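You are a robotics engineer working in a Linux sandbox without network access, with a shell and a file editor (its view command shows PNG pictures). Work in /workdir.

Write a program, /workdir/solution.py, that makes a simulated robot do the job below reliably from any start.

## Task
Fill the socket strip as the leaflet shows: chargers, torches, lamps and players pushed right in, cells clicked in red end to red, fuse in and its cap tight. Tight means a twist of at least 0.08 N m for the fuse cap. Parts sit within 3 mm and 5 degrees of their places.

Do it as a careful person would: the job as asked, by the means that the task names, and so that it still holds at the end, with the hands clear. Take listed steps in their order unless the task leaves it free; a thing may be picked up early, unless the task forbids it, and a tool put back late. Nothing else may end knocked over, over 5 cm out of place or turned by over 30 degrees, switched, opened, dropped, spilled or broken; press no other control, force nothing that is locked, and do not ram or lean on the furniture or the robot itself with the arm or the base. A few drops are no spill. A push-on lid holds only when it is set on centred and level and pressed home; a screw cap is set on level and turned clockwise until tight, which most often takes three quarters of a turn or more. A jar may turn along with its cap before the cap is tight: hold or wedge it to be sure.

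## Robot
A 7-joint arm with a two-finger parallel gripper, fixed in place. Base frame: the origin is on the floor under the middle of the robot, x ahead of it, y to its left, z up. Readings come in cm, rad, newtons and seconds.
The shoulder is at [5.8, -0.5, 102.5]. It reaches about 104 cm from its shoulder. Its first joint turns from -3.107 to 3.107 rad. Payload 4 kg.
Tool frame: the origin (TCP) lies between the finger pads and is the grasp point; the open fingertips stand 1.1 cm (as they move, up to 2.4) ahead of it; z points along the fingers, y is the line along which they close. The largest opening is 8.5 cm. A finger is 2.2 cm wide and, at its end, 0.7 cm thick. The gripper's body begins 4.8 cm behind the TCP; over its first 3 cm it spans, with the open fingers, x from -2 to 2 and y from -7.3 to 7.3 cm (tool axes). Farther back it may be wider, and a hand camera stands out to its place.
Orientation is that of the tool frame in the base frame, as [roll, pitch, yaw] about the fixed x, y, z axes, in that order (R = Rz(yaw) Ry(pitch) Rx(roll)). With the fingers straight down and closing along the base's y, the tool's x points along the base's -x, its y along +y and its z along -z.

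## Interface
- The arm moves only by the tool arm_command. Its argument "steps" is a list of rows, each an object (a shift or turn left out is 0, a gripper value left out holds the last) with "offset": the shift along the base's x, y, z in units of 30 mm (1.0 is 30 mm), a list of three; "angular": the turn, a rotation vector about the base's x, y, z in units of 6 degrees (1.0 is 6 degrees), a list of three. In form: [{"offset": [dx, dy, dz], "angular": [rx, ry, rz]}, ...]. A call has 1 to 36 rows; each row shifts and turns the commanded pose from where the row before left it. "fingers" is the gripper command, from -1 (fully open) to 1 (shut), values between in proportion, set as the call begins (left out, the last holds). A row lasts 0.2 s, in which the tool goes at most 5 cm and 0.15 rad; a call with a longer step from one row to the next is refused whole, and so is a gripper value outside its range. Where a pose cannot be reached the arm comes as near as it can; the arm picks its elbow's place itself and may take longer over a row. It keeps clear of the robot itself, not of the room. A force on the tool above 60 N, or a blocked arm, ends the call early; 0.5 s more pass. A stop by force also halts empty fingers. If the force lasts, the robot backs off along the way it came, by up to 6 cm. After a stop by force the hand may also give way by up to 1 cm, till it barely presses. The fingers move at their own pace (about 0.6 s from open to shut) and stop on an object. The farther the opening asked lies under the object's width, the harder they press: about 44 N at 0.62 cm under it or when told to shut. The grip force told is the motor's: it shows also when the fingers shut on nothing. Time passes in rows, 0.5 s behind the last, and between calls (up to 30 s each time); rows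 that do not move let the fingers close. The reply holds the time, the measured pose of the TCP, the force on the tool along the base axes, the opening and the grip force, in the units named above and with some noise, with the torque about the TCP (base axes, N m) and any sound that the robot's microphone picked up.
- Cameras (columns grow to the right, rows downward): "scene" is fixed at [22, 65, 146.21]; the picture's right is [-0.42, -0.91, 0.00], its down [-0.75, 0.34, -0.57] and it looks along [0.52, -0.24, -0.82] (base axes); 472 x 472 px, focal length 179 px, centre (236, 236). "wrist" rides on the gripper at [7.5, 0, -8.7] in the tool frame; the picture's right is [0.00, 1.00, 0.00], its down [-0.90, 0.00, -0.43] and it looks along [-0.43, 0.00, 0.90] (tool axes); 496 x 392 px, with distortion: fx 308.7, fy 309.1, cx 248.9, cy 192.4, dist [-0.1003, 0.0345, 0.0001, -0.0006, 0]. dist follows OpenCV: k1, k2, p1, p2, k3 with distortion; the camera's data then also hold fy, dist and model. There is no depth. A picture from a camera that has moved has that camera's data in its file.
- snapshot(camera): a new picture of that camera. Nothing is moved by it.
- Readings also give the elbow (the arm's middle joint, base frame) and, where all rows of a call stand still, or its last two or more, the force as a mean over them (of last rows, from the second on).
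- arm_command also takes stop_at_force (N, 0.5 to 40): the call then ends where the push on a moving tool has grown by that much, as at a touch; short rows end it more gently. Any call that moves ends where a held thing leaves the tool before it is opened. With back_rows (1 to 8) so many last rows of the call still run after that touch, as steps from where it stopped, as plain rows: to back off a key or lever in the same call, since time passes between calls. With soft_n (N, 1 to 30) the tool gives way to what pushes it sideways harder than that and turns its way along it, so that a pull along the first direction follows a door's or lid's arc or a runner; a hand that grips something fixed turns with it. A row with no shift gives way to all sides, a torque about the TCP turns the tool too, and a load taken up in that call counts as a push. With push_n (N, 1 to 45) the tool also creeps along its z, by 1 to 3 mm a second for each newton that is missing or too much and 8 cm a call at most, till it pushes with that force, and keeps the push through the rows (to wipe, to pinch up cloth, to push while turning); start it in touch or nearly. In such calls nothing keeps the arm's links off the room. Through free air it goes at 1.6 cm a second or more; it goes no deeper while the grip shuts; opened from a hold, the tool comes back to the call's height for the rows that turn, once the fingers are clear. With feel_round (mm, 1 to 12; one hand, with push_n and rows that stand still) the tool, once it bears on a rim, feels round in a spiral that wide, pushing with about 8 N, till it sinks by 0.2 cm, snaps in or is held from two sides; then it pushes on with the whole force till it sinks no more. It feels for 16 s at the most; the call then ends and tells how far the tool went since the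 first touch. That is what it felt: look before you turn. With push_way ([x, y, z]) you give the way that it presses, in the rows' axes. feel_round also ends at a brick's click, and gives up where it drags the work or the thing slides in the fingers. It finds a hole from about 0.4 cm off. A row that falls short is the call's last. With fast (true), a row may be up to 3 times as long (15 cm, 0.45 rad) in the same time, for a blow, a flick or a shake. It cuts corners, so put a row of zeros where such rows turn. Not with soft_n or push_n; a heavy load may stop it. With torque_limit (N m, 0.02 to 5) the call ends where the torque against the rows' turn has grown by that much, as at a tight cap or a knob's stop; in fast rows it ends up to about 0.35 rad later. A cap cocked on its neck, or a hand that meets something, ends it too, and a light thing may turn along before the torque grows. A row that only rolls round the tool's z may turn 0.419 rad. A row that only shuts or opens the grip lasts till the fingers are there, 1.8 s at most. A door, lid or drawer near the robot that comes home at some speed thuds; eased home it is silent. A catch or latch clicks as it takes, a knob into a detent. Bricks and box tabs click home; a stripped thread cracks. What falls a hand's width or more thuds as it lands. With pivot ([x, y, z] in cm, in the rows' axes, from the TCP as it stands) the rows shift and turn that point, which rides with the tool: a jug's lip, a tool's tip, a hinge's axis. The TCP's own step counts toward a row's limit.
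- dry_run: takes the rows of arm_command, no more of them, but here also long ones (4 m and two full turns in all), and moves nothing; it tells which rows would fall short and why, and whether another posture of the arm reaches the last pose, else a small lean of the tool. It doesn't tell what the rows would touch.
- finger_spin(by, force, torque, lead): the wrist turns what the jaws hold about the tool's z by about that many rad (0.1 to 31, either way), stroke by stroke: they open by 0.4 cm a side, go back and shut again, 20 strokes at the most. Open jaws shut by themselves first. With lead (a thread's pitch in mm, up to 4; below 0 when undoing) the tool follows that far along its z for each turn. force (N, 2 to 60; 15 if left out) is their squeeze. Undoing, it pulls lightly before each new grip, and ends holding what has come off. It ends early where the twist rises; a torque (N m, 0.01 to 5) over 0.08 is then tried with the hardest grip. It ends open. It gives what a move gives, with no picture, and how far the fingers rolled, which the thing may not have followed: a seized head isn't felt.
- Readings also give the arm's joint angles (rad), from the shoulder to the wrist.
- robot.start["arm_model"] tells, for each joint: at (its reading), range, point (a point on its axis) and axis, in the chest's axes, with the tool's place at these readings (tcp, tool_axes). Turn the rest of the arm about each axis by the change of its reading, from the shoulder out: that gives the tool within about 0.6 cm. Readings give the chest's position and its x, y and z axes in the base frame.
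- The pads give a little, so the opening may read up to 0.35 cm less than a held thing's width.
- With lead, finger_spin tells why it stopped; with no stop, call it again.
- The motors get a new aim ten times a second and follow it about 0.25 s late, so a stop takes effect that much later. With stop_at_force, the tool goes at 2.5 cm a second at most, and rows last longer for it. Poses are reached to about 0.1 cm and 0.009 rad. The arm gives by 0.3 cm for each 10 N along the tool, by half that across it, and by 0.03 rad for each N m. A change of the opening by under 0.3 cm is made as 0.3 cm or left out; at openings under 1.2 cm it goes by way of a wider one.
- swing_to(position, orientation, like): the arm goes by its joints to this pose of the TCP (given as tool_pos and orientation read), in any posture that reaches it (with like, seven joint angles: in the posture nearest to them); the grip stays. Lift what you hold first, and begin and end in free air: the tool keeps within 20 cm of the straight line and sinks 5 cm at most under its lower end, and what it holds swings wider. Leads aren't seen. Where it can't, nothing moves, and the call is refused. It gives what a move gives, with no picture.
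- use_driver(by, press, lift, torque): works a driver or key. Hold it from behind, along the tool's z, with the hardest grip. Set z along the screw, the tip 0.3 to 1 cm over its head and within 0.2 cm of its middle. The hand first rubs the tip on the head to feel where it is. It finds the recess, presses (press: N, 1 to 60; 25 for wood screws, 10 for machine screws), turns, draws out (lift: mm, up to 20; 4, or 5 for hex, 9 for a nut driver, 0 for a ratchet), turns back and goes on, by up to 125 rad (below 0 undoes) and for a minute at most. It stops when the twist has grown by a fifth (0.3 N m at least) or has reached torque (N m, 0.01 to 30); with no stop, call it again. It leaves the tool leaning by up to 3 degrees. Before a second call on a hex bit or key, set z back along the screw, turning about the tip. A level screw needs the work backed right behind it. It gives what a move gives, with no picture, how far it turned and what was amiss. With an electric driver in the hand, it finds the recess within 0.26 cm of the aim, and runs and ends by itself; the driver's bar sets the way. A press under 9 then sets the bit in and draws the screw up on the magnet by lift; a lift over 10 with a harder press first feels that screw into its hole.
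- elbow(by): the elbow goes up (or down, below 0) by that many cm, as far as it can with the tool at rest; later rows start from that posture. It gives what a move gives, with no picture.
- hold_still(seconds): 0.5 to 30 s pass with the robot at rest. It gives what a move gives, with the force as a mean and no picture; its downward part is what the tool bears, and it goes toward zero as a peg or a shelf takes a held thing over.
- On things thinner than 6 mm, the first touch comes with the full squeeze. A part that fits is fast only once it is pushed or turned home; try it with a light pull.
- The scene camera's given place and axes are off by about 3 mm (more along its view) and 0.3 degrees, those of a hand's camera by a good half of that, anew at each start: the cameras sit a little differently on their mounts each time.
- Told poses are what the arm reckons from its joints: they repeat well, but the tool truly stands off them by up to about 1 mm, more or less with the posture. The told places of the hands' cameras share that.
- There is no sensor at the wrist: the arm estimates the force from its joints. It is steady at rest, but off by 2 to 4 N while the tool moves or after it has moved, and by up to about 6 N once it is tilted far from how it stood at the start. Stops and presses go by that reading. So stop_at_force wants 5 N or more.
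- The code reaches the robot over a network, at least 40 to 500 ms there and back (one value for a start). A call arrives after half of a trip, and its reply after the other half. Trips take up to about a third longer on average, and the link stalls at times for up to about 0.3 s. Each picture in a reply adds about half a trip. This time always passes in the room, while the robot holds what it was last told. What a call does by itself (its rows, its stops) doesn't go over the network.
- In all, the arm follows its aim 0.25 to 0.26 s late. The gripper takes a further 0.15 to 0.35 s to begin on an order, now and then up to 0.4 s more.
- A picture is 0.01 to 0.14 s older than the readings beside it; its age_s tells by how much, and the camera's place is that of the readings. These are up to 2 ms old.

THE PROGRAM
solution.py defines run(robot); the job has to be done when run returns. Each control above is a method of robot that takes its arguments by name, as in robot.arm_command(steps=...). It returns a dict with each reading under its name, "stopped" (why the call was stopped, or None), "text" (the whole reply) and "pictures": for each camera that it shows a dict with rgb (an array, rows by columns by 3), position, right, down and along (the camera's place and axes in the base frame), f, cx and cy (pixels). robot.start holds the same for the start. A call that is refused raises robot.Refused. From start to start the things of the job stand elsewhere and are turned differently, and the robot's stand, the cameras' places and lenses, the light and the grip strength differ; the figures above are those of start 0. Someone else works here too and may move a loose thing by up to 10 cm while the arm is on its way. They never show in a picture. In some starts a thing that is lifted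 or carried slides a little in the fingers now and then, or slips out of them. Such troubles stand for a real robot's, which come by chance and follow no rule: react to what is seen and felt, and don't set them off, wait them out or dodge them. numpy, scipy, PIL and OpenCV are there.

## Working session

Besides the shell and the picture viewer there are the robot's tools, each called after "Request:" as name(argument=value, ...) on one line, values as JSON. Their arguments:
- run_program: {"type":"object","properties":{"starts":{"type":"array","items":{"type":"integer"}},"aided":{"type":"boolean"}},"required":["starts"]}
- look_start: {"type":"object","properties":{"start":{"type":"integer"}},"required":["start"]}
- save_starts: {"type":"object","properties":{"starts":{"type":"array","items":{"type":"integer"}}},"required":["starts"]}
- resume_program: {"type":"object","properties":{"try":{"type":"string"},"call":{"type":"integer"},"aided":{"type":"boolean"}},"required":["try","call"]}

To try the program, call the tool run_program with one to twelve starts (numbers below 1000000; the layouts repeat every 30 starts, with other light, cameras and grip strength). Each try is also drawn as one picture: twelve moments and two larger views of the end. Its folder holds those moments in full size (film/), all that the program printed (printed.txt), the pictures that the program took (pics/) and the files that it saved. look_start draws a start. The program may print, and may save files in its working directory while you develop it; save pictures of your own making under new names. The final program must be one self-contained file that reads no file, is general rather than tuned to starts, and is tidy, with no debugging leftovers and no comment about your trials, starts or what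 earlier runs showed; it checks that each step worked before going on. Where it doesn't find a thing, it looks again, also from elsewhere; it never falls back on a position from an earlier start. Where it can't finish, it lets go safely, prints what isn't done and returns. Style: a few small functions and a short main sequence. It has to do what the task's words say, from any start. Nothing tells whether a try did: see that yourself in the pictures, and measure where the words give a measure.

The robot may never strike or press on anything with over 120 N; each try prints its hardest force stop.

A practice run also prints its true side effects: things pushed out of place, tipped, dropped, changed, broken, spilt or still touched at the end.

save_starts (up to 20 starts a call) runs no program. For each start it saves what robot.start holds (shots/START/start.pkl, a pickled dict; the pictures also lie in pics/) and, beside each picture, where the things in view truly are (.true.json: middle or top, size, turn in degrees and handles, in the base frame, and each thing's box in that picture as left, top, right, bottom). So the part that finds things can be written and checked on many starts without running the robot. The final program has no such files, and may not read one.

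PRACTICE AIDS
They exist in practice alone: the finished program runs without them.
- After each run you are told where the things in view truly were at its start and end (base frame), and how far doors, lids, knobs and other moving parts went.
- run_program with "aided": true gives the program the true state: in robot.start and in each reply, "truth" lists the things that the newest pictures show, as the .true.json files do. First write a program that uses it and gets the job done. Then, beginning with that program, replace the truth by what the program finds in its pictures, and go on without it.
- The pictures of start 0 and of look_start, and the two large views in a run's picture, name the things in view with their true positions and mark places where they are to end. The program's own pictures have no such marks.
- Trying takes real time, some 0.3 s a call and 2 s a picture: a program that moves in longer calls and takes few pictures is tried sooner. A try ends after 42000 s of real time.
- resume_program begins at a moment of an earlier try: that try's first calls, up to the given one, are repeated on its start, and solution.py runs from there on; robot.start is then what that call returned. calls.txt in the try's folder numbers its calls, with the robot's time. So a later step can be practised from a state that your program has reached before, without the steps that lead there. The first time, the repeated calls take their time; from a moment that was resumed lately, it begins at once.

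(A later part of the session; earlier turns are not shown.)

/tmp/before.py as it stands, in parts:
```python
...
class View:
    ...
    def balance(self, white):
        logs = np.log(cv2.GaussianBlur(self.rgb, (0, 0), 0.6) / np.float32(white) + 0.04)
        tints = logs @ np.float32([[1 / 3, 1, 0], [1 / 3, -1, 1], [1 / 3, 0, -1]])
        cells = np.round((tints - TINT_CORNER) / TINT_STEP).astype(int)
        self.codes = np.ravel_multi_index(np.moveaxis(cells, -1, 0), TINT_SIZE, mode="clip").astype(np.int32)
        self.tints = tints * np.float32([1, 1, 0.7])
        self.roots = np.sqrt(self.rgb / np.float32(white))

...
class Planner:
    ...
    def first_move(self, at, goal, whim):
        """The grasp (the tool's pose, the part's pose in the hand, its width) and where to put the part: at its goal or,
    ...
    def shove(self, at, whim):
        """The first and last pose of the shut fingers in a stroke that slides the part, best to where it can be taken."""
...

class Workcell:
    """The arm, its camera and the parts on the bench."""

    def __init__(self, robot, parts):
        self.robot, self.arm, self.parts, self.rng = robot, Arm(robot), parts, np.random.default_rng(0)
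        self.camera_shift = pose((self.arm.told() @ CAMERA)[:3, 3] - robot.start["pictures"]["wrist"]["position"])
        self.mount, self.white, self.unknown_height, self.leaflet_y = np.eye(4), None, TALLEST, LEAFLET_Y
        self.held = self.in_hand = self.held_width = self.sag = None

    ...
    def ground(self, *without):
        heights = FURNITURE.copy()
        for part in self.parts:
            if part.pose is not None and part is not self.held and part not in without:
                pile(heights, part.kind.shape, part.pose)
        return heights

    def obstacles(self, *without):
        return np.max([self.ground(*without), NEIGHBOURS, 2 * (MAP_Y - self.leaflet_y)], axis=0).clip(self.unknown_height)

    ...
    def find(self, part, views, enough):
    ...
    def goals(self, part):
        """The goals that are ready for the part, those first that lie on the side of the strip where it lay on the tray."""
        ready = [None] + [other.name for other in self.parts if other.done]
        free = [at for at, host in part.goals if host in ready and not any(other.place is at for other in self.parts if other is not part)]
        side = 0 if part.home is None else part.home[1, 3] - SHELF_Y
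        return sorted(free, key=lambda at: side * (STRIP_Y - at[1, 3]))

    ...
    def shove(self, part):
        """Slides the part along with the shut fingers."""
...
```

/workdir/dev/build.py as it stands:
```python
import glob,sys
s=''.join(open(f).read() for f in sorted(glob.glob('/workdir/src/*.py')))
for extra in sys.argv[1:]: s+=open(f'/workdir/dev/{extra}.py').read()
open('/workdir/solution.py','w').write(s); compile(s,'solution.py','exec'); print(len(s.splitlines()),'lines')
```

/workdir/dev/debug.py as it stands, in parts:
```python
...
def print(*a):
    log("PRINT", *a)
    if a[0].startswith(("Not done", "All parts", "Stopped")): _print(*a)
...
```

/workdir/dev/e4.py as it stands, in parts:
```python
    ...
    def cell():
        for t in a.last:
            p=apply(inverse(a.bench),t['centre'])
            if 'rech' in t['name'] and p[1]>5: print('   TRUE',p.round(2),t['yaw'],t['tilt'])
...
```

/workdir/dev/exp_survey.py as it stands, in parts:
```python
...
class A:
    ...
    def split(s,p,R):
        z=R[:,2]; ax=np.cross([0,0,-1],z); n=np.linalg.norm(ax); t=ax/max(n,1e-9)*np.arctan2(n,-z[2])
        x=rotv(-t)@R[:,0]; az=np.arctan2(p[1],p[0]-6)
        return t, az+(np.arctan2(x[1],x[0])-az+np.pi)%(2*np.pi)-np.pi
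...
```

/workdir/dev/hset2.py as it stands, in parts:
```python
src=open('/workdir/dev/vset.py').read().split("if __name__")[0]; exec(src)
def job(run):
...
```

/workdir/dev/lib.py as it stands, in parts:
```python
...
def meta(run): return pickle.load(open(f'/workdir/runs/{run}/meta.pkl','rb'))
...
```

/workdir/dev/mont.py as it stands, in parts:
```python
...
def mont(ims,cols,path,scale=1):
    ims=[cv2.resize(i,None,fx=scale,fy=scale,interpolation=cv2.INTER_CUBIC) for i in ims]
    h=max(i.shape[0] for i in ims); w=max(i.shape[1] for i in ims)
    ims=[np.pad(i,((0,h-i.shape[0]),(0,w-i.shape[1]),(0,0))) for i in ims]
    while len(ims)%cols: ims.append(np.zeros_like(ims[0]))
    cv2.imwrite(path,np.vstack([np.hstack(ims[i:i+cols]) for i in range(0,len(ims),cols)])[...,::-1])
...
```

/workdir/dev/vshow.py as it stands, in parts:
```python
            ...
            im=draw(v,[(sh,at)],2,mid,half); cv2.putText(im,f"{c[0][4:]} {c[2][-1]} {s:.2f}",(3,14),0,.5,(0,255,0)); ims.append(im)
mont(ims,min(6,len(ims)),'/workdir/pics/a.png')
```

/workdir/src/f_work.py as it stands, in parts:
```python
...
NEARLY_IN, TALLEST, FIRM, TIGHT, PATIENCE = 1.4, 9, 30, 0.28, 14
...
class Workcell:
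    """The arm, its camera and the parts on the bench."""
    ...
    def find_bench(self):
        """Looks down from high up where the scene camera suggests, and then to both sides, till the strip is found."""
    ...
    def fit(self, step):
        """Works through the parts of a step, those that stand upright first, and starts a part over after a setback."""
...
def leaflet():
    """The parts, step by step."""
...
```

```bash
cd /workdir && cat > /tmp/eq.py <<'E'
import sys,pickle,numpy as np,json,glob,os,cv2
def load(f):
    g={}; exec(compile(open(f).read(),f,'exec'),g); return g
res=[]
for f in ('/tmp/before.py','/workdir/solution.py'):
    g=load(f); out=[]
    M=pickle.load(open('/workdir/runs/034_start27/meta.pkl','rb'))
    fs=sorted(glob.glob('/workdir/runs/034_start27/pics/*_wrist.png'),key=lambda f:int(os.path.basename(f).split('_')[0]))
    def view(n):
        m=M[n]; f=fs[n+len(fs)-len(M)]; pic=json.load(open(f[:-3]+'json')); pic['rgb']=cv2.imread(f)[...,::-1]; v=g['View'](pic); v.pose,v.tool,v.told=m['pose'],m['tool'],m['told']; v.balance(m['white']); return v
    class R: start=pickle.load(open('/workdir/shots/27/start.pkl','rb'))
    steps=g['leaflet'](); c=g['Workcell'](R,[p for s in steps for p in s]); c.arm.bench=M[20]['bench']; c.unknown_height=0
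    V=[view(n) for n in range(7,15)]
    for p in c.parts:
        c.find(p,V,.5); out.append(np.zeros((4,4)) if p.pose is None else p.pose)
    for p in c.parts:
        if p.pose is None: continue
        pl=g['Planner'](c.arm,p.kind,c.obstacles(p))
        try:
            (t,h,w),place=pl.first_move(p.pose,p.goals[0][0],np.zeros); out+= [t,h,place,*g['route'](c.arm,t,g['HAND'],c.obstacles())[::5]]
        except g['Setback']: out+=list(pl.shove(p.pose,np.zeros))
    out+=list(g['Planner'](c.arm,c.parts[3].kind,c.obstacles(c.parts[3])).shove(c.parts[3].pose,np.zeros))
    out.append(g['seating'](c.parts[-1].kind,c.parts[-1].pose,V,c.ground(c.parts[-1])))
    res.append(np.array(out))
print(res[0].shape,res[1].shape,abs(res[0]-res[1]).max())
E
python /tmp/eq.py; diff /tmp/before.py solution.py | grep -c '^>' ; grep -n -i -E "start [0-9]|trial|debug|run [0-9]|todo" solution.py
```

```text
(169, 4, 4) (169, 4, 4) 2.8066438062523957e-13
93
```

```bash
cd /workdir && cp solution.py /workdir/final_rev8.py
```

```text
(no output)
```

Request:
run_program(starts=[110,111,112,113,114,115,116,117,118,119])

```text
start 110: the program ran to its end; ended at 1575 s after 741 calls; force stops 0; side effects: none; picture: runs/037_start110/film.png
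truly, at the start (base frame, cm): fuse middle [59.4, 21.9, 75.1], turned -45.0 degrees; black usb charger middle [48.2, 45.1, 76.7], turned -45.0 degrees; red usb torch middle [32.5, 48.8, 77.1], turned -45.0 degrees; green usb lamp middle [21.9, 59.4, 77.7], turned -45.0 degrees; teal cell charger middle [66.9, 28.5, 76.9], turned 145.0 degrees; rechargeable cell middle [50.4, 34.1, 74.9], turned -45.0 degrees; rechargeable cell middle [47.2, 30.9, 74.9], turned 135.0 degrees; white usb charger middle [33.5, 59.8, 76.7], turned -45.0 degrees; blue usb player middle [36.0, 45.3, 76.9], turned -45.0 degrees; yellow usb torch middle [26.4, 61.6, 73.8], turned 114.0 degrees; purple cell charger middle [42.2, 50.7, 76.9], turned 145.0 degrees; rechargeable cell middle [56.3, 28.0, 74.9], turned 135.0 degrees; rechargeable cell middle [53.3, 25.0, 74.9], turned -45.0 degrees; grey usb charger middle [57.8, 39.5, 76.6], turned -31.0 degrees; pink usb player middle [39.6, 41.7, 76.9], turned -45.0 degrees; orange usb lamp middle [29.0, 52.3, 77.7], turned -45.0 degrees
truly, at the end (base frame, cm): black usb charger middle [45.4, 61.3, 77.7], turned -45.0 degrees; red usb torch middle [44.5, 62.4, 83.2], turned -44.0 degrees; green usb lamp middle [46.4, 60.4, 83.8], turned -45.0 degrees; teal cell charger middle [51.2, 55.6, 77.9], turned -45.0 degrees; rechargeable cell middle [52.3, 56.7, 80.5], turned -45.0 degrees; rechargeable cell middle [50.2, 54.6, 80.5], turned -45.0 degrees; white usb charger middle [57.0, 49.7, 77.7], turned -45.0 degrees; blue usb player middle [56.1, 50.8, 83.0], turned -45.0 degrees; yellow usb torch middle [58.0, 48.7, 83.2], turned 136.0 degrees; purple cell charger middle [62.8, 44.0, 77.9], turned -45.0 degrees; rechargeable cell middle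 [63.9, 45.1, 80.6], turned -45.0 degrees; rechargeable cell middle [61.8, 43.0, 80.6], turned -45.0 degrees; grey usb charger middle [68.6, 38.1, 77.7], turned -45.0 degrees; pink usb player middle [67.7, 39.1, 83.0], turned -45.0 degrees; orange usb lamp middle [69.7, 37.2, 83.8], turned -45.0 degrees; fuse cap middle [39.1, 67.7, 78.1], turned -115.0 degrees
All parts are in.

start 111: the program ran to its end; ended at 1553 s after 883 calls; force stops 0; side effects: none; picture: runs/037_start111/film.png
truly, at the start (base frame, cm): fuse middle [55.9, 11.3, 75.1], turned -45.0 degrees; black usb charger middle [44.7, 34.5, 76.7], turned -45.0 degrees; red usb torch middle [32.3, 24.4, 73.8], turned -135.0 degrees; green usb lamp middle [18.4, 48.8, 77.7], turned -45.0 degrees; teal cell charger middle [59.3, 19.9, 76.9], turned -45.0 degrees; rechargeable cell middle [46.9, 23.5, 74.9], turned -45.0 degrees; rechargeable cell middle [43.9, 20.1, 74.9], turned 135.0 degrees; white usb charger middle [31.2, 48.5, 76.7], turned 5.0 degrees; blue usb player middle [32.5, 34.6, 76.9], turned -45.0 degrees; yellow usb torch middle [19.0, 42.1, 73.8], turned -60.0 degrees; purple cell charger middle [37.3, 41.9, 76.9], turned -45.0 degrees; rechargeable cell middle [52.8, 17.4, 74.9], turned 135.0 degrees; rechargeable cell middle [49.8, 14.4, 74.9], turned -45.0 degrees; grey usb charger middle [52.0, 27.2, 76.7], turned -45.0 degrees; pink usb player middle [36.1, 31.1, 76.9], turned -45.0 degrees; orange usb lamp middle [25.5, 41.7, 77.7], turned -45.0 degrees
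truly, at the end (base frame, cm): black usb charger middle [41.9, 50.7, 77.7], turned -45.0 degrees; red usb torch middle [41.0, 51.7, 83.2], turned 135.0 degrees; green usb lamp middle [42.8, 49.9, 83.8], turned -45.0 degrees; teal cell charger middle [47.6, 45.0, 77.9], turned -45.0 degrees; rechargeable cell middle [60.3, 34.4, 80.5], turned -45.0 degrees; rechargeable cell middle [46.6, 43.9, 80.5], turned -45.0 degrees; white usb charger middle [53.5, 39.1, 77.7], turned -45.0 degrees; blue usb player middle [52.6, 40.1, 83.0], turned -45.0 degrees; yellow usb torch middle [54.5, 38.1, 83.2], turned -45.0 degrees; purple cell charger middle [59.3, 33.4, 77.9], turned -45.0 degrees; rechargeable cell middle [48.7, 46.0, 80.5], turned -45.0 degrees; rechargeable cell middle [58.2, 32.3, 80.5], turned -45.0 degrees; grey usb charger middle [65.1, 27.5, 77.7], turned -45.0 degrees; pink usb player middle [64.2, 28.5, 83.0], turned -45.0 degrees; orange usb lamp middle [66.1, 26.5, 83.8], turned 135.0 degrees; fuse cap middle [35.6, 57.1, 78.1], turned 126.0 degrees
cell 1: it left the fingers
cell 1: it slipped out of the fingers
red torch: it does not sit in its place
All parts are in.

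start 112: the program ran to its end; ended at 1143 s after 644 calls; force stops 0; side effects: none; picture: runs/037_start112/film.png
truly, at the start (base frame, cm): black usb charger middle [39.4, 40.3, 76.7], turned -32.0 degrees; red usb torch middle [25.5, 31.0, 73.7], turned -135.0 degrees; green usb lamp middle [14.8, 52.3, 77.7], turned -45.0 degrees; teal cell charger middle [60.7, 21.9, 76.9], turned 120.0 degrees; rechargeable cell middle [43.3, 27.1, 74.9], turned -45.0 degrees; rechargeable cell middle [40.1, 23.9, 74.9], turned 135.0 degrees; white usb charger middle [29.3, 55.1, 76.7], turned -157.0 degrees; blue usb player middle [29.0, 38.2, 76.9], turned -45.0 degrees; yellow usb torch middle [19.1, 39.5, 73.8], turned -38.0 degrees; purple cell charger middle [33.7, 45.5, 76.9], turned -45.0 degrees; rechargeable cell middle [49.2, 21.0, 74.9], turned 135.0 degrees; rechargeable cell middle [46.2, 18.0, 74.9], turned -45.0 degrees; grey usb charger middle [48.5, 30.7, 76.7], turned -45.0 degrees; pink usb player middle [32.5, 34.7, 76.9], turned -45.0 degrees; orange usb lamp middle [21.9, 45.3, 77.7], turned -45.0 degrees; fuse cap middle [53.4, 9.2, 74.9], turned 168.0 degrees
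truly, at the end (base frame, cm): black usb charger middle [38.4, 54.3, 77.7], turned -45.0 degrees; red usb torch middle [37.4, 55.3, 83.2], turned -44.0 degrees; green usb lamp middle [39.3, 53.3, 83.8], turned -45.0 degrees; teal cell charger middle [44.1, 48.5, 77.9], turned -45.0 degrees; rechargeable cell middle [45.2, 49.6, 80.5], turned -45.0 degrees; rechargeable cell middle [43.1, 47.5, 80.5], turned -45.0 degrees; white usb charger middle [50.0, 42.7, 77.7], turned -45.0 degrees; blue usb player middle [49.1, 43.6, 83.0], turned -45.0 degrees; yellow usb torch middle [51.0, 41.7, 83.2], turned 135.0 degrees; purple cell charger middle [55.7, 36.9, 77.9], turned -45.0 degrees; rechargeable cell middle [56.8, 38.0, 80.5], turned -45.0 degrees; rechargeable cell middle [54.7, 35.9, 80.5], turned -45.0 degrees; grey usb charger middle [61.6, 31.1, 77.7], turned -45.0 degrees; pink usb player middle [60.6, 32.1, 83.0], turned -45.0 degrees; orange usb lamp middle [62.5, 30.1, 83.8], turned -45.0 degrees; fuse cap middle [32.0, 60.6, 78.1], turned -100.0 degrees
All parts are in.

start 113: the program ran to its end; ended at 1364 s after 652 calls; force stops 0; side effects: none; picture: runs/037_start113/film.png
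truly, at the start (base frame, cm): fuse middle [52.3, 21.9, 75.1], turned -45.0 degrees; black usb charger middle [41.1, 45.1, 76.7], turned -45.0 degrees; red usb torch middle [25.4, 48.8, 77.1], turned -45.0 degrees; green usb lamp middle [14.8, 59.4, 77.7], turned -45.0 degrees; teal cell charger middle [55.8, 30.5, 76.9], turned -45.0 degrees; rechargeable cell middle [44.0, 33.3, 74.9], turned -44.0 degrees; rechargeable cell middle [40.5, 30.5, 74.9], turned 134.0 degrees; white usb charger middle [28.0, 61.1, 76.7], turned -156.0 degrees; blue usb player middle [29.0, 45.3, 76.9], turned -45.0 degrees; yellow usb torch middle [16.7, 53.0, 73.8], turned 138.0 degrees; purple cell charger middle [33.7, 52.6, 76.9], turned -45.0 degrees; rechargeable cell middle [49.2, 28.0, 74.9], turned 135.0 degrees; rechargeable cell middle [46.2, 25.0, 74.9], turned -45.0 degrees; grey usb charger middle [48.5, 37.8, 76.7], turned -45.0 degrees; pink usb player middle [32.5, 41.7, 76.9], turned -45.0 degrees; orange usb lamp middle [21.9, 52.3, 77.7], turned -45.0 degrees
truly, at the end (base frame, cm): black usb charger middle [38.4, 61.3, 77.7], turned -45.0 degrees; red usb torch middle [37.4, 62.3, 83.2], turned -46.0 degrees; green usb lamp middle [39.3, 60.3, 83.8], turned -45.0 degrees; teal cell charger middle [44.1, 55.6, 77.9], turned -45.0 degrees; rechargeable cell middle [56.7, 45.1, 80.5], turned -45.0 degrees; rechargeable cell middle [54.6, 43.0, 80.5], turned -45.0 degrees; white usb charger middle [50.0, 49.7, 77.7], turned -45.0 degrees; blue usb player middle [49.0, 50.7, 83.0], turned -45.0 degrees; yellow usb torch middle [51.0, 48.7, 83.2], turned -45.0 degrees; purple cell charger middle [55.7, 44.0, 77.9], turned -45.0 degrees; rechargeable cell middle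 [45.2, 56.7, 80.5], turned -45.0 degrees; rechargeable cell middle [43.0, 54.6, 80.5], turned -45.0 degrees; grey usb charger middle [61.6, 38.1, 77.7], turned -45.0 degrees; pink usb player middle [60.6, 39.1, 83.0], turned -45.0 degrees; orange usb lamp middle [62.6, 37.2, 83.8], turned 135.0 degrees; fuse cap middle [32.0, 67.7, 78.1], turned -153.0 degrees
All parts are in.

start 114: the program ran to its end; ended at 1876 s after 867 calls; force stops 3, the hardest at 62 N; side effects: none; picture: runs/037_start114/film.png
truly, at the start (base frame, cm): black usb charger middle [46.0, 31.3, 76.6], turned 120.0 degrees; red usb torch middle [32.5, 34.6, 77.1], turned -45.0 degrees; green usb lamp middle [21.9, 45.3, 77.7], turned -45.0 degrees; teal cell charger middle [62.9, 16.3, 76.9], turned -45.0 degrees; rechargeable cell middle [50.4, 20.0, 74.9], turned -45.0 degrees; rechargeable cell middle [47.2, 16.8, 74.9], turned 135.0 degrees; white usb charger middle [33.5, 45.7, 76.7], turned -45.0 degrees; blue usb player middle [36.1, 31.1, 76.9], turned -45.0 degrees; yellow usb torch middle [26.2, 32.7, 73.8], turned -72.0 degrees; purple cell charger middle [40.8, 38.4, 76.9], turned -45.0 degrees; rechargeable cell middle [56.3, 13.9, 74.9], turned 135.0 degrees; rechargeable cell middle [53.3, 10.9, 74.9], turned -45.0 degrees; grey usb charger middle [55.6, 23.6, 76.7], turned -45.0 degrees; pink usb player middle [39.6, 27.6, 76.9], turned -45.0 degrees; orange usb lamp middle [29.0, 38.2, 77.7], turned -45.0 degrees; fuse cap middle [62.8, -4.2, 74.1], turned 39.0 degrees
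truly, at the end (base frame, cm): black usb charger middle [45.5, 47.2, 77.7], turned -45.0 degrees; red usb torch middle [44.5, 48.2, 83.2], turned -45.0 degrees; green usb lamp middle [46.3, 46.3, 83.8], turned -45.0 degrees; teal cell charger middle [51.2, 41.4, 77.9], turned -45.0 degrees; rechargeable cell middle [63.9, 30.9, 80.5], turned -45.0 degrees; rechargeable cell middle [50.1, 40.4, 80.6], turned -45.0 degrees; white usb charger middle [57.1, 35.6, 77.7], turned -45.0 degrees; blue usb player middle [56.1, 36.6, 83.0], turned -45.0 degrees; yellow usb torch middle [58.1, 34.6, 83.2], turned -45.0 degrees; purple cell charger middle [62.8, 29.8, 77.9], turned -45.0 degrees; rechargeable cell middle [52.2, 42.5, 80.6], turned -45.0 degrees; rechargeable cell middle [61.7, 28.8, 80.5], turned -45.0 degrees; grey usb charger middle [68.7, 24.0, 77.7], turned -45.0 degrees; pink usb player middle [67.7, 25.0, 83.0], turned -45.0 degrees; orange usb lamp middle [69.6, 23.1, 83.8], turned 135.0 degrees; fuse cap middle [39.1, 53.5, 78.1], turned 148.0 degrees
black charger: it left the fingers
black charger: it slipped out of the fingers
teal charger: it has slid too far to be carried
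teal charger: it does not sit in its place
All parts are in.

start 115: the program ran to its end; ended at 1308 s after 728 calls; force stops 0; side effects: none; picture: runs/037_start115/film.png
truly, at the start (base frame, cm): fuse middle [59.4, 14.9, 75.1], turned -45.0 degrees; black usb charger middle [48.2, 38.1, 76.7], turned -45.0 degrees; red usb torch middle [30.1, 34.7, 73.6], turned -108.0 degrees; green usb lamp middle [21.9, 52.3, 77.7], turned -45.0 degrees; teal cell charger middle [62.9, 23.4, 76.9], turned -45.0 degrees; rechargeable cell middle [50.4, 27.1, 74.9], turned -45.0 degrees; rechargeable cell middle [47.2, 23.9, 74.9], turned 135.0 degrees; white usb charger middle [33.5, 52.8, 76.7], turned -45.0 degrees; blue usb player middle [36.0, 38.2, 76.9], turned -45.0 degrees; yellow usb torch middle [21.8, 43.6, 73.8], turned -39.0 degrees; purple cell charger middle [40.8, 45.5, 76.9], turned -45.0 degrees; rechargeable cell middle [56.3, 21.0, 74.9], turned 135.0 degrees; rechargeable cell middle [53.3, 18.0, 74.9], turned -45.0 degrees; grey usb charger middle [55.6, 30.7, 76.7], turned -45.0 degrees; pink usb player middle [39.6, 34.7, 76.9], turned -45.0 degrees; orange usb lamp middle [29.0, 45.3, 77.7], turned -45.0 degrees
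truly, at the end (base frame, cm): black usb charger middle [45.4, 54.3, 77.7], turned -45.0 degrees; red usb torch middle [44.4, 55.3, 83.2], turned -45.0 degrees; green usb lamp middle [46.4, 53.3, 83.8], turned -45.0 degrees; teal cell charger middle [51.2, 48.5, 77.9], turned -45.0 degrees; rechargeable cell middle [63.8, 38.0, 80.5], turned -45.0 degrees; rechargeable cell middle [50.1, 47.5, 80.5], turned -45.0 degrees; white usb charger middle [57.0, 42.7, 77.7], turned -45.0 degrees; blue usb player middle [56.1, 43.7, 83.0], turned -45.0 degrees; yellow usb torch middle [58.1, 41.7, 83.2], turned -45.0 degrees; purple cell charger middle [62.8, 36.9, 77.9], turned -45.0 degrees; rechargeable cell middle [52.3, 49.6, 80.5], turned -45.0 degrees; rechargeable cell middle [61.7, 35.9, 80.5], turned -45.0 degrees; grey usb charger middle [68.7, 31.1, 77.7], turned -45.0 degrees; pink usb player middle [67.7, 32.1, 83.0], turned -45.0 degrees; orange usb lamp middle [69.5, 30.2, 83.8], turned 135.0 degrees; fuse cap middle [39.1, 60.6, 78.1], turned -97.0 degrees
All parts are in.

start 116: the program ran to its end; ended at 1392 s after 730 calls; force stops 0; side effects: none; picture: runs/037_start116/film.png
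truly, at the start (base frame, cm): fuse middle [59.4, 14.9, 75.1], turned -45.0 degrees; black usb charger middle [48.2, 38.1, 76.7], turned -45.0 degrees; red usb torch middle [29.3, 40.1, 73.8], turned 134.0 degrees; green usb lamp middle [21.9, 52.3, 77.7], turned -45.0 degrees; teal cell charger middle [78.9, 23.3, 75.6], turned 66.0 degrees; rechargeable cell middle [50.4, 27.1, 74.9], turned -45.0 degrees; rechargeable cell middle [47.2, 23.9, 74.9], turned 135.0 degrees; white usb charger middle [33.5, 52.8, 76.7], turned -45.0 degrees; blue usb player middle [36.0, 38.2, 76.9], turned -45.0 degrees; yellow usb torch middle [21.4, 43.4, 73.6], turned -113.0 degrees; purple cell charger middle [40.8, 45.5, 76.9], turned -45.0 degrees; rechargeable cell middle [56.3, 21.0, 74.9], turned 135.0 degrees; rechargeable cell middle [53.3, 18.0, 74.9], turned -45.0 degrees; grey usb charger middle [55.6, 30.7, 76.7], turned -45.0 degrees; pink usb player middle [39.6, 34.7, 76.9], turned -45.0 degrees; orange usb lamp middle [29.0, 45.3, 77.7], turned -45.0 degrees
truly, at the end (base frame, cm): black usb charger middle [45.4, 54.3, 77.7], turned -45.0 degrees; red usb torch middle [44.4, 55.3, 83.2], turned -45.0 degrees; green usb lamp middle [46.4, 53.3, 83.8], turned -44.0 degrees; teal cell charger middle [51.2, 48.5, 77.9], turned -45.0 degrees; rechargeable cell middle [52.2, 49.6, 80.5], turned -45.0 degrees; rechargeable cell middle [50.1, 47.5, 80.5], turned -45.0 degrees; white usb charger middle [57.0, 42.7, 77.7], turned -45.0 degrees; blue usb player middle [56.1, 43.7, 83.0], turned -45.0 degrees; yellow usb torch middle [58.0, 41.7, 83.2], turned 135.0 degrees; purple cell charger middle [62.8, 36.9, 77.9], turned -45.0 degrees; rechargeable cell middle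 [63.9, 38.0, 80.5], turned -45.0 degrees; rechargeable cell middle [61.8, 35.9, 80.6], turned -45.0 degrees; grey usb charger middle [68.6, 31.1, 77.7], turned -45.0 degrees; pink usb player middle [67.7, 32.1, 83.0], turned -45.0 degrees; orange usb lamp middle [69.7, 30.1, 83.8], turned -45.0 degrees; fuse cap middle [39.1, 60.6, 78.1], turned 164.0 degrees
All parts are in.

start 117: the program ran to its end; ended at 2879 s after 1436 calls; force stops 0; side effects: none; picture: runs/037_start117/film.png
truly, at the start (base frame, cm): fuse middle [52.3, 7.8, 75.1], turned -45.0 degrees; black usb charger middle [41.1, 31.0, 76.7], turned -45.0 degrees; green usb lamp middle [14.8, 45.3, 77.7], turned -45.0 degrees; teal cell charger middle [66.5, 11.4, 75.6], turned -31.0 degrees; rechargeable cell middle [43.3, 20.0, 74.9], turned -45.0 degrees; rechargeable cell middle [40.1, 16.8, 74.9], turned 135.0 degrees; white usb charger middle [26.4, 45.7, 76.7], turned -45.0 degrees; blue usb player middle [29.0, 31.1, 76.9], turned -45.0 degrees; yellow usb torch middle [21.7, 33.1, 73.8], turned 136.0 degrees; purple cell charger middle [33.7, 38.4, 76.9], turned -45.0 degrees; rechargeable cell middle [49.2, 13.9, 74.9], turned 135.0 degrees; rechargeable cell middle [46.0, 11.1, 74.9], turned -45.0 degrees; grey usb charger middle [48.5, 23.6, 76.7], turned -45.0 degrees; pink usb player middle [32.5, 27.6, 76.9], turned -45.0 degrees; orange usb lamp middle [21.9, 38.2, 77.7], turned -45.0 degrees; fuse cap middle [56.9, 0.9, 74.5], turned 6.0 degrees
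truly, at the end (base frame, cm): fuse middle [32.0, 53.6, 77.4], turned -42.0 degrees; black usb charger middle [38.4, 47.2, 77.7], turned -45.0 degrees; red usb torch middle [37.4, 48.2, 83.2], turned -45.0 degrees; green usb lamp middle [39.2, 46.4, 83.8], turned -45.0 degrees; teal cell charger middle [44.1, 41.5, 77.9], turned -45.0 degrees; rechargeable cell middle [56.8, 30.9, 80.5], turned -45.0 degrees; rechargeable cell middle [43.1, 40.4, 80.6], turned -45.0 degrees; white usb charger middle [50.0, 35.6, 77.7], turned -45.0 degrees; blue usb player middle [49.0, 36.6, 83.0], turned -44.0 degrees; yellow usb torch middle [51.0, 34.6, 83.2], turned -45.0 degrees; purple cell charger middle [55.7, 29.9, 77.9], turned -45.0 degrees; rechargeable cell middle [45.2, 42.6, 80.6], turned -45.0 degrees; rechargeable cell middle [54.7, 28.8, 80.5], turned -45.0 degrees; grey usb charger middle [61.6, 24.0, 77.7], turned -45.0 degrees; pink usb player middle [60.6, 25.0, 83.0], turned -45.0 degrees; orange usb lamp middle [62.6, 23.0, 83.7], turned -45.0 degrees
fuse: it does not sit in its place
fuse: it was not found
fuse: the arm was stopped on its way (stopped in row 9: the arm was blocked (arm near the robot's body); the commanded pose is now the measured one)
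fuse: it was not found
fuse: it was not found
purple charger: it left the fingers
purple charger: it slipped out of the fingers
teal charger: it has slid too far to be carried
Not done: fuse, fuse cap.

start 118: the program ran to its end; ended at 1813 s after 891 calls; force stops 0; side effects: none; picture: runs/037_start118/film.png
truly, at the start (base frame, cm): fuse middle [66.5, 14.9, 75.1], turned -45.0 degrees; black usb charger middle [55.3, 38.1, 76.7], turned -45.0 degrees; red usb torch middle [41.1, 34.0, 73.8], turned -37.0 degrees; green usb lamp middle [29.0, 52.3, 77.7], turned -45.0 degrees; teal cell charger middle [77.4, 15.1, 75.6], turned -97.0 degrees; rechargeable cell middle [57.5, 27.1, 74.9], turned -45.0 degrees; rechargeable cell middle [54.2, 23.9, 74.9], turned 135.0 degrees; white usb charger middle [35.4, 63.1, 75.6], turned -103.0 degrees; blue usb player middle [43.1, 38.2, 76.9], turned -45.0 degrees; yellow usb torch middle [30.5, 45.9, 73.8], turned 133.0 degrees; purple cell charger middle [47.9, 45.5, 76.9], turned -45.0 degrees; rechargeable cell middle [63.3, 21.0, 74.9], turned 135.0 degrees; rechargeable cell middle [60.4, 18.0, 74.9], turned -45.0 degrees; grey usb charger middle [62.6, 30.7, 76.7], turned -45.0 degrees; pink usb player middle [46.7, 34.7, 76.9], turned -45.0 degrees; orange usb lamp middle [36.0, 45.3, 77.7], turned -45.0 degrees
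truly, at the end (base frame, cm): black usb charger middle [52.5, 54.3, 77.7], turned -45.0 degrees; red usb torch middle [51.5, 55.2, 83.2], turned -45.0 degrees; green usb lamp middle [53.5, 53.3, 83.8], turned -45.0 degrees; teal cell charger middle [58.2, 48.5, 77.9], turned -45.0 degrees; rechargeable cell middle [70.9, 38.0, 80.5], turned -45.0 degrees; rechargeable cell middle [57.2, 47.5, 80.5], turned -45.0 degrees; white usb charger middle [64.1, 42.7, 77.7], turned -45.0 degrees; blue usb player middle [63.1, 43.6, 83.0], turned -45.0 degrees; yellow usb torch middle [65.1, 41.6, 83.2], turned -45.0 degrees; purple cell charger middle [69.8, 36.9, 77.9], turned -45.0 degrees; rechargeable cell middle [59.3, 49.6, 80.5], turned -45.0 degrees; rechargeable cell middle [68.8, 35.9, 80.5], turned -45.0 degrees; grey usb charger middle [75.7, 31.1, 77.7], turned -45.0 degrees; pink usb player middle [74.8, 32.1, 83.0], turned 135.0 degrees; orange usb lamp middle [76.8, 30.1, 83.8], turned -45.0 degrees; fuse cap middle [46.1, 60.6, 78.1], turned 51.0 degrees
teal charger: it has been moved
pink player: it cannot be put there as it is held
pink player: it cannot be put there as it is held
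pink player: it cannot be put there as it is held
pink player: it cannot be put there as it is held
yellow torch: the fingers closed to 6.04 cm, not 6.9 cm
All parts are in.

start 119: the program ran to its end; ended at 1646 s after 732 calls; force stops 0; side effects: none; picture: runs/037_start119/film.png
truly, at the start (base frame, cm): fuse middle [59.4, 21.9, 75.1], turned -45.0 degrees; black usb charger middle [48.2, 45.1, 76.7], turned -45.0 degrees; red usb torch middle [29.7, 43.9, 73.8], turned 159.0 degrees; green usb lamp middle [21.9, 59.4, 77.7], turned -45.0 degrees; teal cell charger middle [65.1, 28.0, 76.9], turned 144.0 degrees; rechargeable cell middle [50.4, 34.1, 74.9], turned -45.0 degrees; rechargeable cell middle [47.6, 30.5, 74.9], turned 135.0 degrees; white usb charger middle [30.1, 62.7, 76.7], turned -94.0 degrees; blue usb player middle [36.1, 45.3, 76.9], turned -45.0 degrees; yellow usb torch middle [21.2, 54.0, 73.8], turned -56.0 degrees; purple cell charger middle [40.8, 52.5, 76.9], turned -45.0 degrees; rechargeable cell middle [56.3, 28.0, 74.9], turned 135.0 degrees; rechargeable cell middle [53.3, 25.0, 74.9], turned -45.0 degrees; grey usb charger middle [55.6, 37.8, 76.7], turned -45.0 degrees; pink usb player middle [39.6, 41.7, 76.9], turned -45.0 degrees; orange usb lamp middle [29.0, 52.3, 77.7], turned -45.0 degrees
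truly, at the end (base frame, cm): black usb charger middle [45.5, 61.3, 77.7], turned -45.0 degrees; red usb torch middle [44.5, 62.3, 83.2], turned -45.0 degrees; green usb lamp middle [46.5, 60.3, 83.8], turned -45.0 degrees; teal cell charger middle [51.2, 55.6, 77.9], turned -45.0 degrees; rechargeable cell middle [52.3, 56.6, 80.5], turned -45.0 degrees; rechargeable cell middle [61.7, 42.9, 80.5], turned -45.0 degrees; white usb charger middle [57.1, 49.7, 77.7], turned -45.0 degrees; blue usb player middle [56.0, 50.8, 83.0], turned -45.0 degrees; yellow usb torch middle [58.0, 48.7, 83.2], turned -45.0 degrees; purple cell charger middle [62.8, 44.0, 77.9], turned -45.0 degrees; rechargeable cell middle [63.8, 45.0, 80.5], turned -45.0 degrees; rechargeable cell middle [50.2, 54.5, 80.5], turned -45.0 degrees; grey usb charger middle [68.7, 38.1, 77.7], turned -45.0 degrees; pink usb player middle [67.7, 39.1, 83.0], turned -45.0 degrees; orange usb lamp middle [69.7, 37.1, 83.8], turned -45.0 degrees; fuse cap middle [39.1, 67.7, 78.1], turned -99.0 degrees
yellow torch: the fingers closed to 6.04 cm, not 6.9 cm
yellow torch: the fingers closed to 0.12 cm, not 1.2 cm
All parts are in.
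```

```bash
cd /workdir; ls runs/037_start117/pics | grep png | head -30 | tr '\n' ' '; grep -n snapshot runs/037_start117/calls.txt | head -30 | tr '\n' ';'; cat dev/mont.py
```

```text
000_scene.png 000_wrist.png 003_wrist.png 005_wrist.png 006_wrist.png 009_wrist.png 012_wrist.png 014_wrist.png 017_wrist.png 021_wrist.png 023_wrist.png 025_wrist.png 028_wrist.png 031_wrist.png 033_wrist.png 035_wrist.png 038_wrist.png 041_wrist.png 043_wrist.png 046_wrist.png 053_wrist.png 057_wrist.png 066_wrist.png 068_wrist.png 080_wrist.png 083_wrist.png 097_wrist.png 099_wrist.png 1000_wrist.png 1002_wrist.png 2:2 9.9 s snapshot;4:4 13.6 s snapshot;5:5 15.3 s snapshot;7:7 18.7 s snapshot;9:9 23.1 s snapshot;11:11 27.2 s snapshot;13:13 31.3 s snapshot;16:16 37.9 s snapshot;18:18 40.2 s snapshot;20:20 42.8 s snapshot;22:22 45.5 s snapshot;24:24 48.1 s snapshot;26:26 50.8 s snapshot;28:28 53.0 s snapshot;30:30 56.1 s snapshot;32:32 86.6 s snapshot;34:34 89.5 s snapshot;36:36 94.6 s snapshot;42:42 103.1 s snapshot;45:45 110.6 s snapshot;52:52 121.3 s snapshot;54:54 124.6 s snapshot;64:64 142.8 s snapshot;66:66 145.7 s snapshot;78:78 164.8 s snapshot;80:80 167.7 s snapshot;96:96 193.4 s snapshot;98:98 195.7 s snapshot;100:100 198.5 s snapshot;102:102 201.3 s snapshot;import cv2,numpy as np,pickle,sys
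def mont(ims,cols,path,scale=1):
    ims=[cv2.resize(i,None,fx=scale,fy=scale,interpolation=cv2.INTER_CUBIC) for i in ims]
    h=max(i.shape[0] for i in ims); w=max(i.shape[1] for i in ims)
    ims=[np.pad(i,((0,h-i.shape[0]),(0,w-i.shape[1]),(0,0))) for i in ims]
    while len(ims)%cols: ims.append(np.zeros_like(ims[0]))
    cv2.imwrite(path,np.vstack([np.hstack(ims[i:i+cols]) for i in range(0,len(ims),cols)])[...,::-1])
if __name__=='__main__':
    P=pickle.load(open(sys.argv[1]+'/pics.pkl','rb')); idx=eval(sys.argv[2]); 
    ims=[]
    for i in idx:
        im=np.ascontiguousarray(P[i]['pic']['rgb']); cv2.putText(im,str(i),(3,14),0,.5,(0,255,0)); ims.append(im)
    mont(ims,int(sys.argv[3]),sys.argv[5] if len(sys.argv)>5 else 'pics/a.png',float(sys.argv[4]))
```

```bash
cd /workdir && cat > dev/raw.py <<'E'
# raw.py RUN "[pic numbers]" cols scale [x0,y0,x1,y1]
import sys,cv2,numpy as np; sys.path.insert(0,'/workdir/dev')
from mont import mont
ims=[]
for n in eval(sys.argv[2]):
    im=cv2.imread('/workdir/runs/%s/pics/%03d_wrist.png'%(sys.argv[1],n))[...,::-1]
    if len(sys.argv)>5: a,b,c,d=eval(sys.argv[5]); im=im[b:d,a:c]
    im=np.ascontiguousarray(im); cv2.putText(im,str(n),(3,14),0,.5,(0,255,0)); ims.append(im)
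mont(ims,int(sys.argv[3]),'/workdir/pics/a.png',float(sys.argv[4]))
E
python dev/raw.py 037_start117 "[66,68,80,83,97,99]" 3 2 "[150,110,350,290]"; sed -n '53,82p' runs/037_start117/calls.txt | tr '\n' ';'
```

```text
53 124.4 s arm_command;54 124.6 s snapshot;55 127.9 s arm_command;56 129.8 s arm_command;57 131.1 s arm_command;58 134.5 s arm_command;59 136.0 s arm_command;60 136.9 s arm_command;61 139.1 s arm_command;62 140.6 s arm_command;63 142.6 s arm_command;64 142.8 s snapshot;65 145.5 s arm_command;66 145.7 s snapshot;67 148.7 s arm_command;68 150.5 s arm_command;69 151.8 s arm_command;70 154.9 s arm_command;71 155.9 s arm_command;72 156.8 s arm_command;73 158.3 s arm_command;74 159.2 s arm_command;75 160.9 s arm_command;76 162.6 s arm_command;77 164.7 s arm_command;78 164.8 s snapshot;79 167.5 s arm_command;80 167.7 s snapshot;81 170.7 s arm_command;82 173.1 s arm_command;
```

View /workdir/pics/a.png

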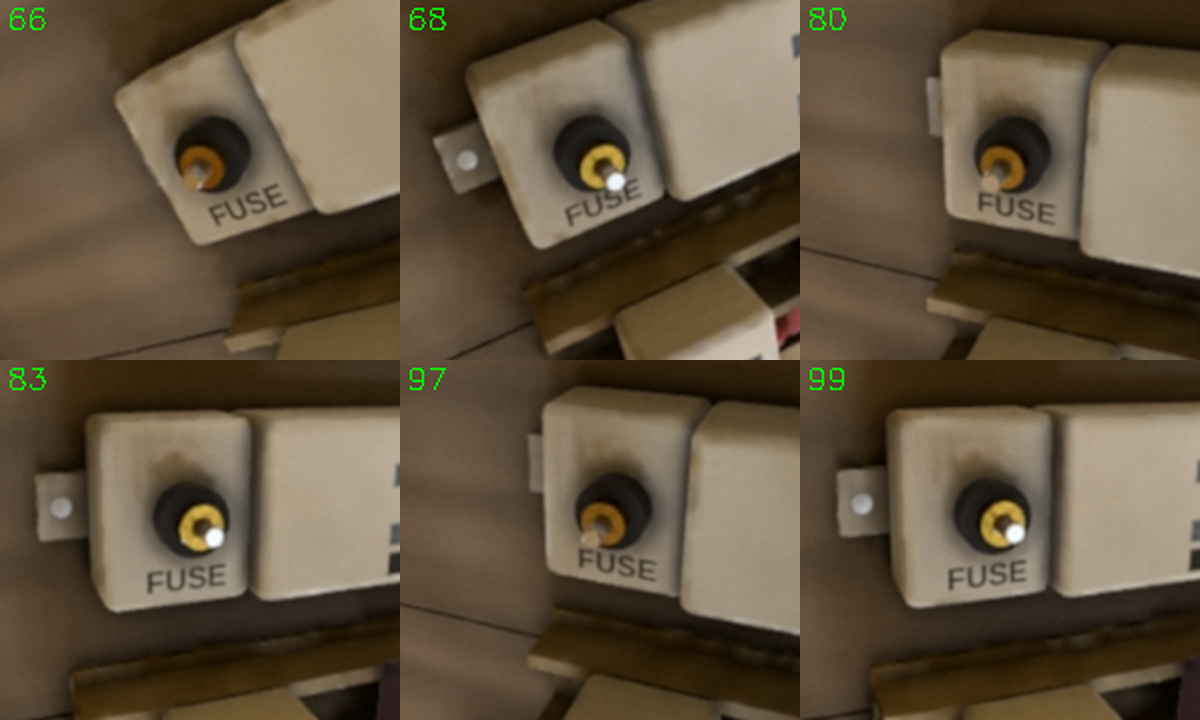

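```bash
cd /workdir && cat > dev/x.py <<'E'
_leaflet = leaflet
def run(robot):
    steps = leaflet(); cell = Workcell(Spy(robot), [p for s in steps for p in s])
    try:
        cell.find_bench()
        for p in steps[0]: p.moves = PATIENCE - 2
        for step in steps[:3]: cell.fit(step)
    except Exception: log(traceback.format_exc())
E
python dev/build.py debug x
```

```text
1870 lines
```

Request:
run_program(starts=[117,114], aided=true)

```text
start 117: the program ran to its end; ended at 590 s after 287 calls; force stops 0; side effects: none; picture: runs/038_start117/film.png
truly, at the start (base frame, cm): fuse middle [52.3, 7.8, 75.1], turned -45.0 degrees; black usb charger middle [41.1, 31.0, 76.7], turned -45.0 degrees; green usb lamp middle [14.8, 45.3, 77.7], turned -45.0 degrees; teal cell charger middle [66.5, 11.4, 75.6], turned -31.0 degrees; rechargeable cell middle [43.3, 20.0, 74.9], turned -45.0 degrees; rechargeable cell middle [40.1, 16.8, 74.9], turned 135.0 degrees; white usb charger middle [26.4, 45.7, 76.7], turned -45.0 degrees; blue usb player middle [29.0, 31.1, 76.9], turned -45.0 degrees; yellow usb torch middle [21.7, 33.1, 73.8], turned 136.0 degrees; purple cell charger middle [33.7, 38.4, 76.9], turned -45.0 degrees; rechargeable cell middle [49.2, 13.9, 74.9], turned 135.0 degrees; rechargeable cell middle [46.0, 11.1, 74.9], turned -45.0 degrees; grey usb charger middle [48.5, 23.6, 76.7], turned -45.0 degrees; pink usb player middle [32.5, 27.6, 76.9], turned -45.0 degrees; orange usb lamp middle [21.9, 38.2, 77.7], turned -45.0 degrees; fuse cap middle [56.9, 0.9, 74.5], turned 6.0 degrees
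truly, at the end (base frame, cm): black usb charger middle [38.4, 47.2, 77.7], turned -45.0 degrees; red usb torch middle [28.5, 36.8, 73.8], turned -43.0 degrees; green usb lamp middle [14.8, 45.3, 77.7], turned -45.0 degrees; teal cell charger middle [44.1, 41.5, 77.9], turned -45.0 degrees; rechargeable cell middle [43.3, 20.0, 74.9], turned -45.0 degrees; rechargeable cell middle [40.1, 16.8, 74.9], turned 135.0 degrees; white usb charger middle [50.0, 35.6, 77.7], turned -45.0 degrees; blue usb player middle [29.0, 31.1, 76.9], turned -45.0 degrees; yellow usb torch middle [21.7, 33.1, 73.8], turned 136.0 degrees; purple cell charger middle [55.7, 29.9, 77.9], turned -45.0 degrees; rechargeable cell middle [49.2, 13.9, 74.9], turned 135.0 degrees; rechargeable cell middle [46.0, 11.1, 74.9], turned -45.0 degrees; grey usb charger middle [61.6, 24.0, 77.7], turned -45.0 degrees; pink usb player middle [32.5, 27.6, 76.9], turned -45.0 degrees; orange usb lamp middle [21.9, 38.2, 77.7], turned -45.0 degrees; fuse cap middle [32.0, 53.5, 78.1], turned 155.0 degrees

start 114: the program ran to its end; ended at 677 s after 292 calls; force stops 0; side effects: none; picture: runs/038_start114/film.png
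truly, at the start (base frame, cm): black usb charger middle [46.0, 31.3, 76.6], turned 120.0 degrees; red usb torch middle [32.5, 34.6, 77.1], turned -45.0 degrees; green usb lamp middle [21.9, 45.3, 77.7], turned -45.0 degrees; teal cell charger middle [62.9, 16.3, 76.9], turned -45.0 degrees; rechargeable cell middle [50.4, 20.0, 74.9], turned -45.0 degrees; rechargeable cell middle [47.2, 16.8, 74.9], turned 135.0 degrees; white usb charger middle [33.5, 45.7, 76.7], turned -45.0 degrees; blue usb player middle [36.1, 31.1, 76.9], turned -45.0 degrees; yellow usb torch middle [26.2, 32.7, 73.8], turned -72.0 degrees; purple cell charger middle [40.8, 38.4, 76.9], turned -45.0 degrees; rechargeable cell middle [56.3, 13.9, 74.9], turned 135.0 degrees; rechargeable cell middle [53.3, 10.9, 74.9], turned -45.0 degrees; grey usb charger middle [55.6, 23.6, 76.7], turned -45.0 degrees; pink usb player middle [39.6, 27.6, 76.9], turned -45.0 degrees; orange usb lamp middle [29.0, 38.2, 77.7], turned -45.0 degrees; fuse cap middle [62.8, -4.2, 74.1], turned 39.0 degrees
truly, at the end (base frame, cm): black usb charger middle [45.5, 47.2, 77.7], turned -45.0 degrees; red usb torch middle [32.5, 34.6, 77.1], turned -45.0 degrees; green usb lamp middle [21.9, 45.3, 77.7], turned -45.0 degrees; teal cell charger middle [51.1, 41.4, 78.0], turned -45.0 degrees; rechargeable cell middle [50.4, 20.0, 74.9], turned -45.0 degrees; rechargeable cell middle [47.2, 16.8, 74.9], turned 135.0 degrees; white usb charger middle [57.1, 35.6, 77.7], turned -45.0 degrees; blue usb player middle [36.1, 31.1, 76.9], turned -45.0 degrees; yellow usb torch middle [26.2, 32.7, 73.8], turned -72.0 degrees; purple cell charger middle [62.8, 29.9, 78.0], turned -45.0 degrees; rechargeable cell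 middle [56.3, 13.9, 74.9], turned 135.0 degrees; rechargeable cell middle [53.3, 10.9, 74.9], turned -45.0 degrees; grey usb charger middle [68.7, 24.0, 77.7], turned -45.0 degrees; pink usb player middle [39.6, 27.6, 76.9], turned -45.0 degrees; orange usb lamp middle [29.0, 38.2, 77.7], turned -45.0 degrees; hanger arm middle [84.7, 12.5, 73.9], turned 45.0 degrees
```

```bash
cd /workdir && grep -v -E "glimpse| tap " runs/038_start117/log.txt | sed -n '4,24p' | cut -c1-190; echo; grep -E "PRINT|PRESS|SLID" runs/038_start11[47]/log.txt | cut -c1-200; ls runs/037_start114; ls runs/037_start114/film; cat runs/037_start114/printed.txt
```

```text
  31 == FIT fuse #13 view 6
  31 == SURVEY #13
  88   find fuse 0.74 at [24.32 -8.54  2.03] tilt 0 err [-0.    0.01 -0.06] true tilt 0 views [15, 16]
  88   plan [24.31 -8.54  4.78] lean 0 slant 0 yaw 60 w 0.6 askew 0 -> goal 1.2s
  93   in_view 0.59 fuse at [24.32 -8.54  2.03] tilt 0 err [-0.    0.01 -0.06] true tilt 0 view 17
  99       lower True off [ 0.02  0.02 -0.05] 0.3 F 0.4 J [ 0.4   0.75  0.35  1.78 -0.37  0.68  0.42]
 102   hold 0.47 best 0.47 at 0.0  w 0.62 at [24.27 -8.53  4.54] tilt 0 err [-0.05  0.01 -0.06] true tilt 1 view 18
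 109   hold 0.37 best 0.38 at 0.7  w 0.62 at [-22.39   9.49   7.36] tilt 0 err [-0.06  0.01 -0.04] true tilt 1 view 19
 109   put [-22.32   9.52   7.63] lean 0 slant 0 yaw 60
 114       lower True off [ 0.   -0.02  0.03] 0.5 F 0.2 J [ 1.32  0.92  0.41  1.25 -0.39  1.04 -0.6 ]
 123   find fuse 0.70 at [-22.33   9.51   4.36] tilt 0 err [-0.01  0.03 -0.04] true tilt 0 views [20, 21]
 123   confirmed fuse at [-22.33   9.5    4.4 ] tilt 0 err [-0.01  0.02 -0.  ] true tilt 0
 123 == FIT fuse cap #54 view 21
 136   find fuse cap 0.89 at [ 32.44 -10.24   1.47] tilt 20 err [-0.01 -0.06 -0.03] true tilt 24 views [22, 23]
 136   plan [ 33.1  -10.23   3.26] lean 20 slant 0 yaw 1 w 2.6 askew 0 -> goal 0.4s
 142   in_view 0.74 fuse cap at [ 32.44 -10.24   1.47] tilt 20 err [-0.01 -0.06 -0.03] true tilt 24 view 24
 148       lower True off [-0.05  0.06 -0.06] 0.3 F 0.5 J [ 0.14  1.04  0.53  1.29 -0.66  1.3  -0.24]
 151   hold 0.68 best 0.68 at -0.1  w 2.61 at [ 32.48 -10.21   3.49] tilt 20 err [ 0.02 -0.03 -0.11] true tilt 24 view 25
 159   hold 0.64 best 0.64 at -0.1  w 2.61 at [-22.3    9.61   8.04] tilt 0 err [ 0.02 -0.01 -0.06] true tilt 3 view 26
 159   put [-22.32   9.49   6.95] lean 0 slant 0 yaw 150
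 165       lower False off [-0.01  0.08  0.55] 0.3 F 0.3 J [ 1.12  0.91  0.02  1.23 -0.02  1.01  0.73]

calls.txt
film
film.png
pics
printed.txt
solution.py
00_0s.png
01_41s.png
02_126s.png
03_183s.png
04_308s.png
05_441s.png
06_688s.png
07_946s.png
08_1172s.png
09_1370s.png
10_1687s.png
11_1876s.png
black charger: it left the fingers
black charger: it slipped out of the fingers
teal charger: it has slid too far to be carried
teal charger: it does not sit in its place
All parts are in.
```

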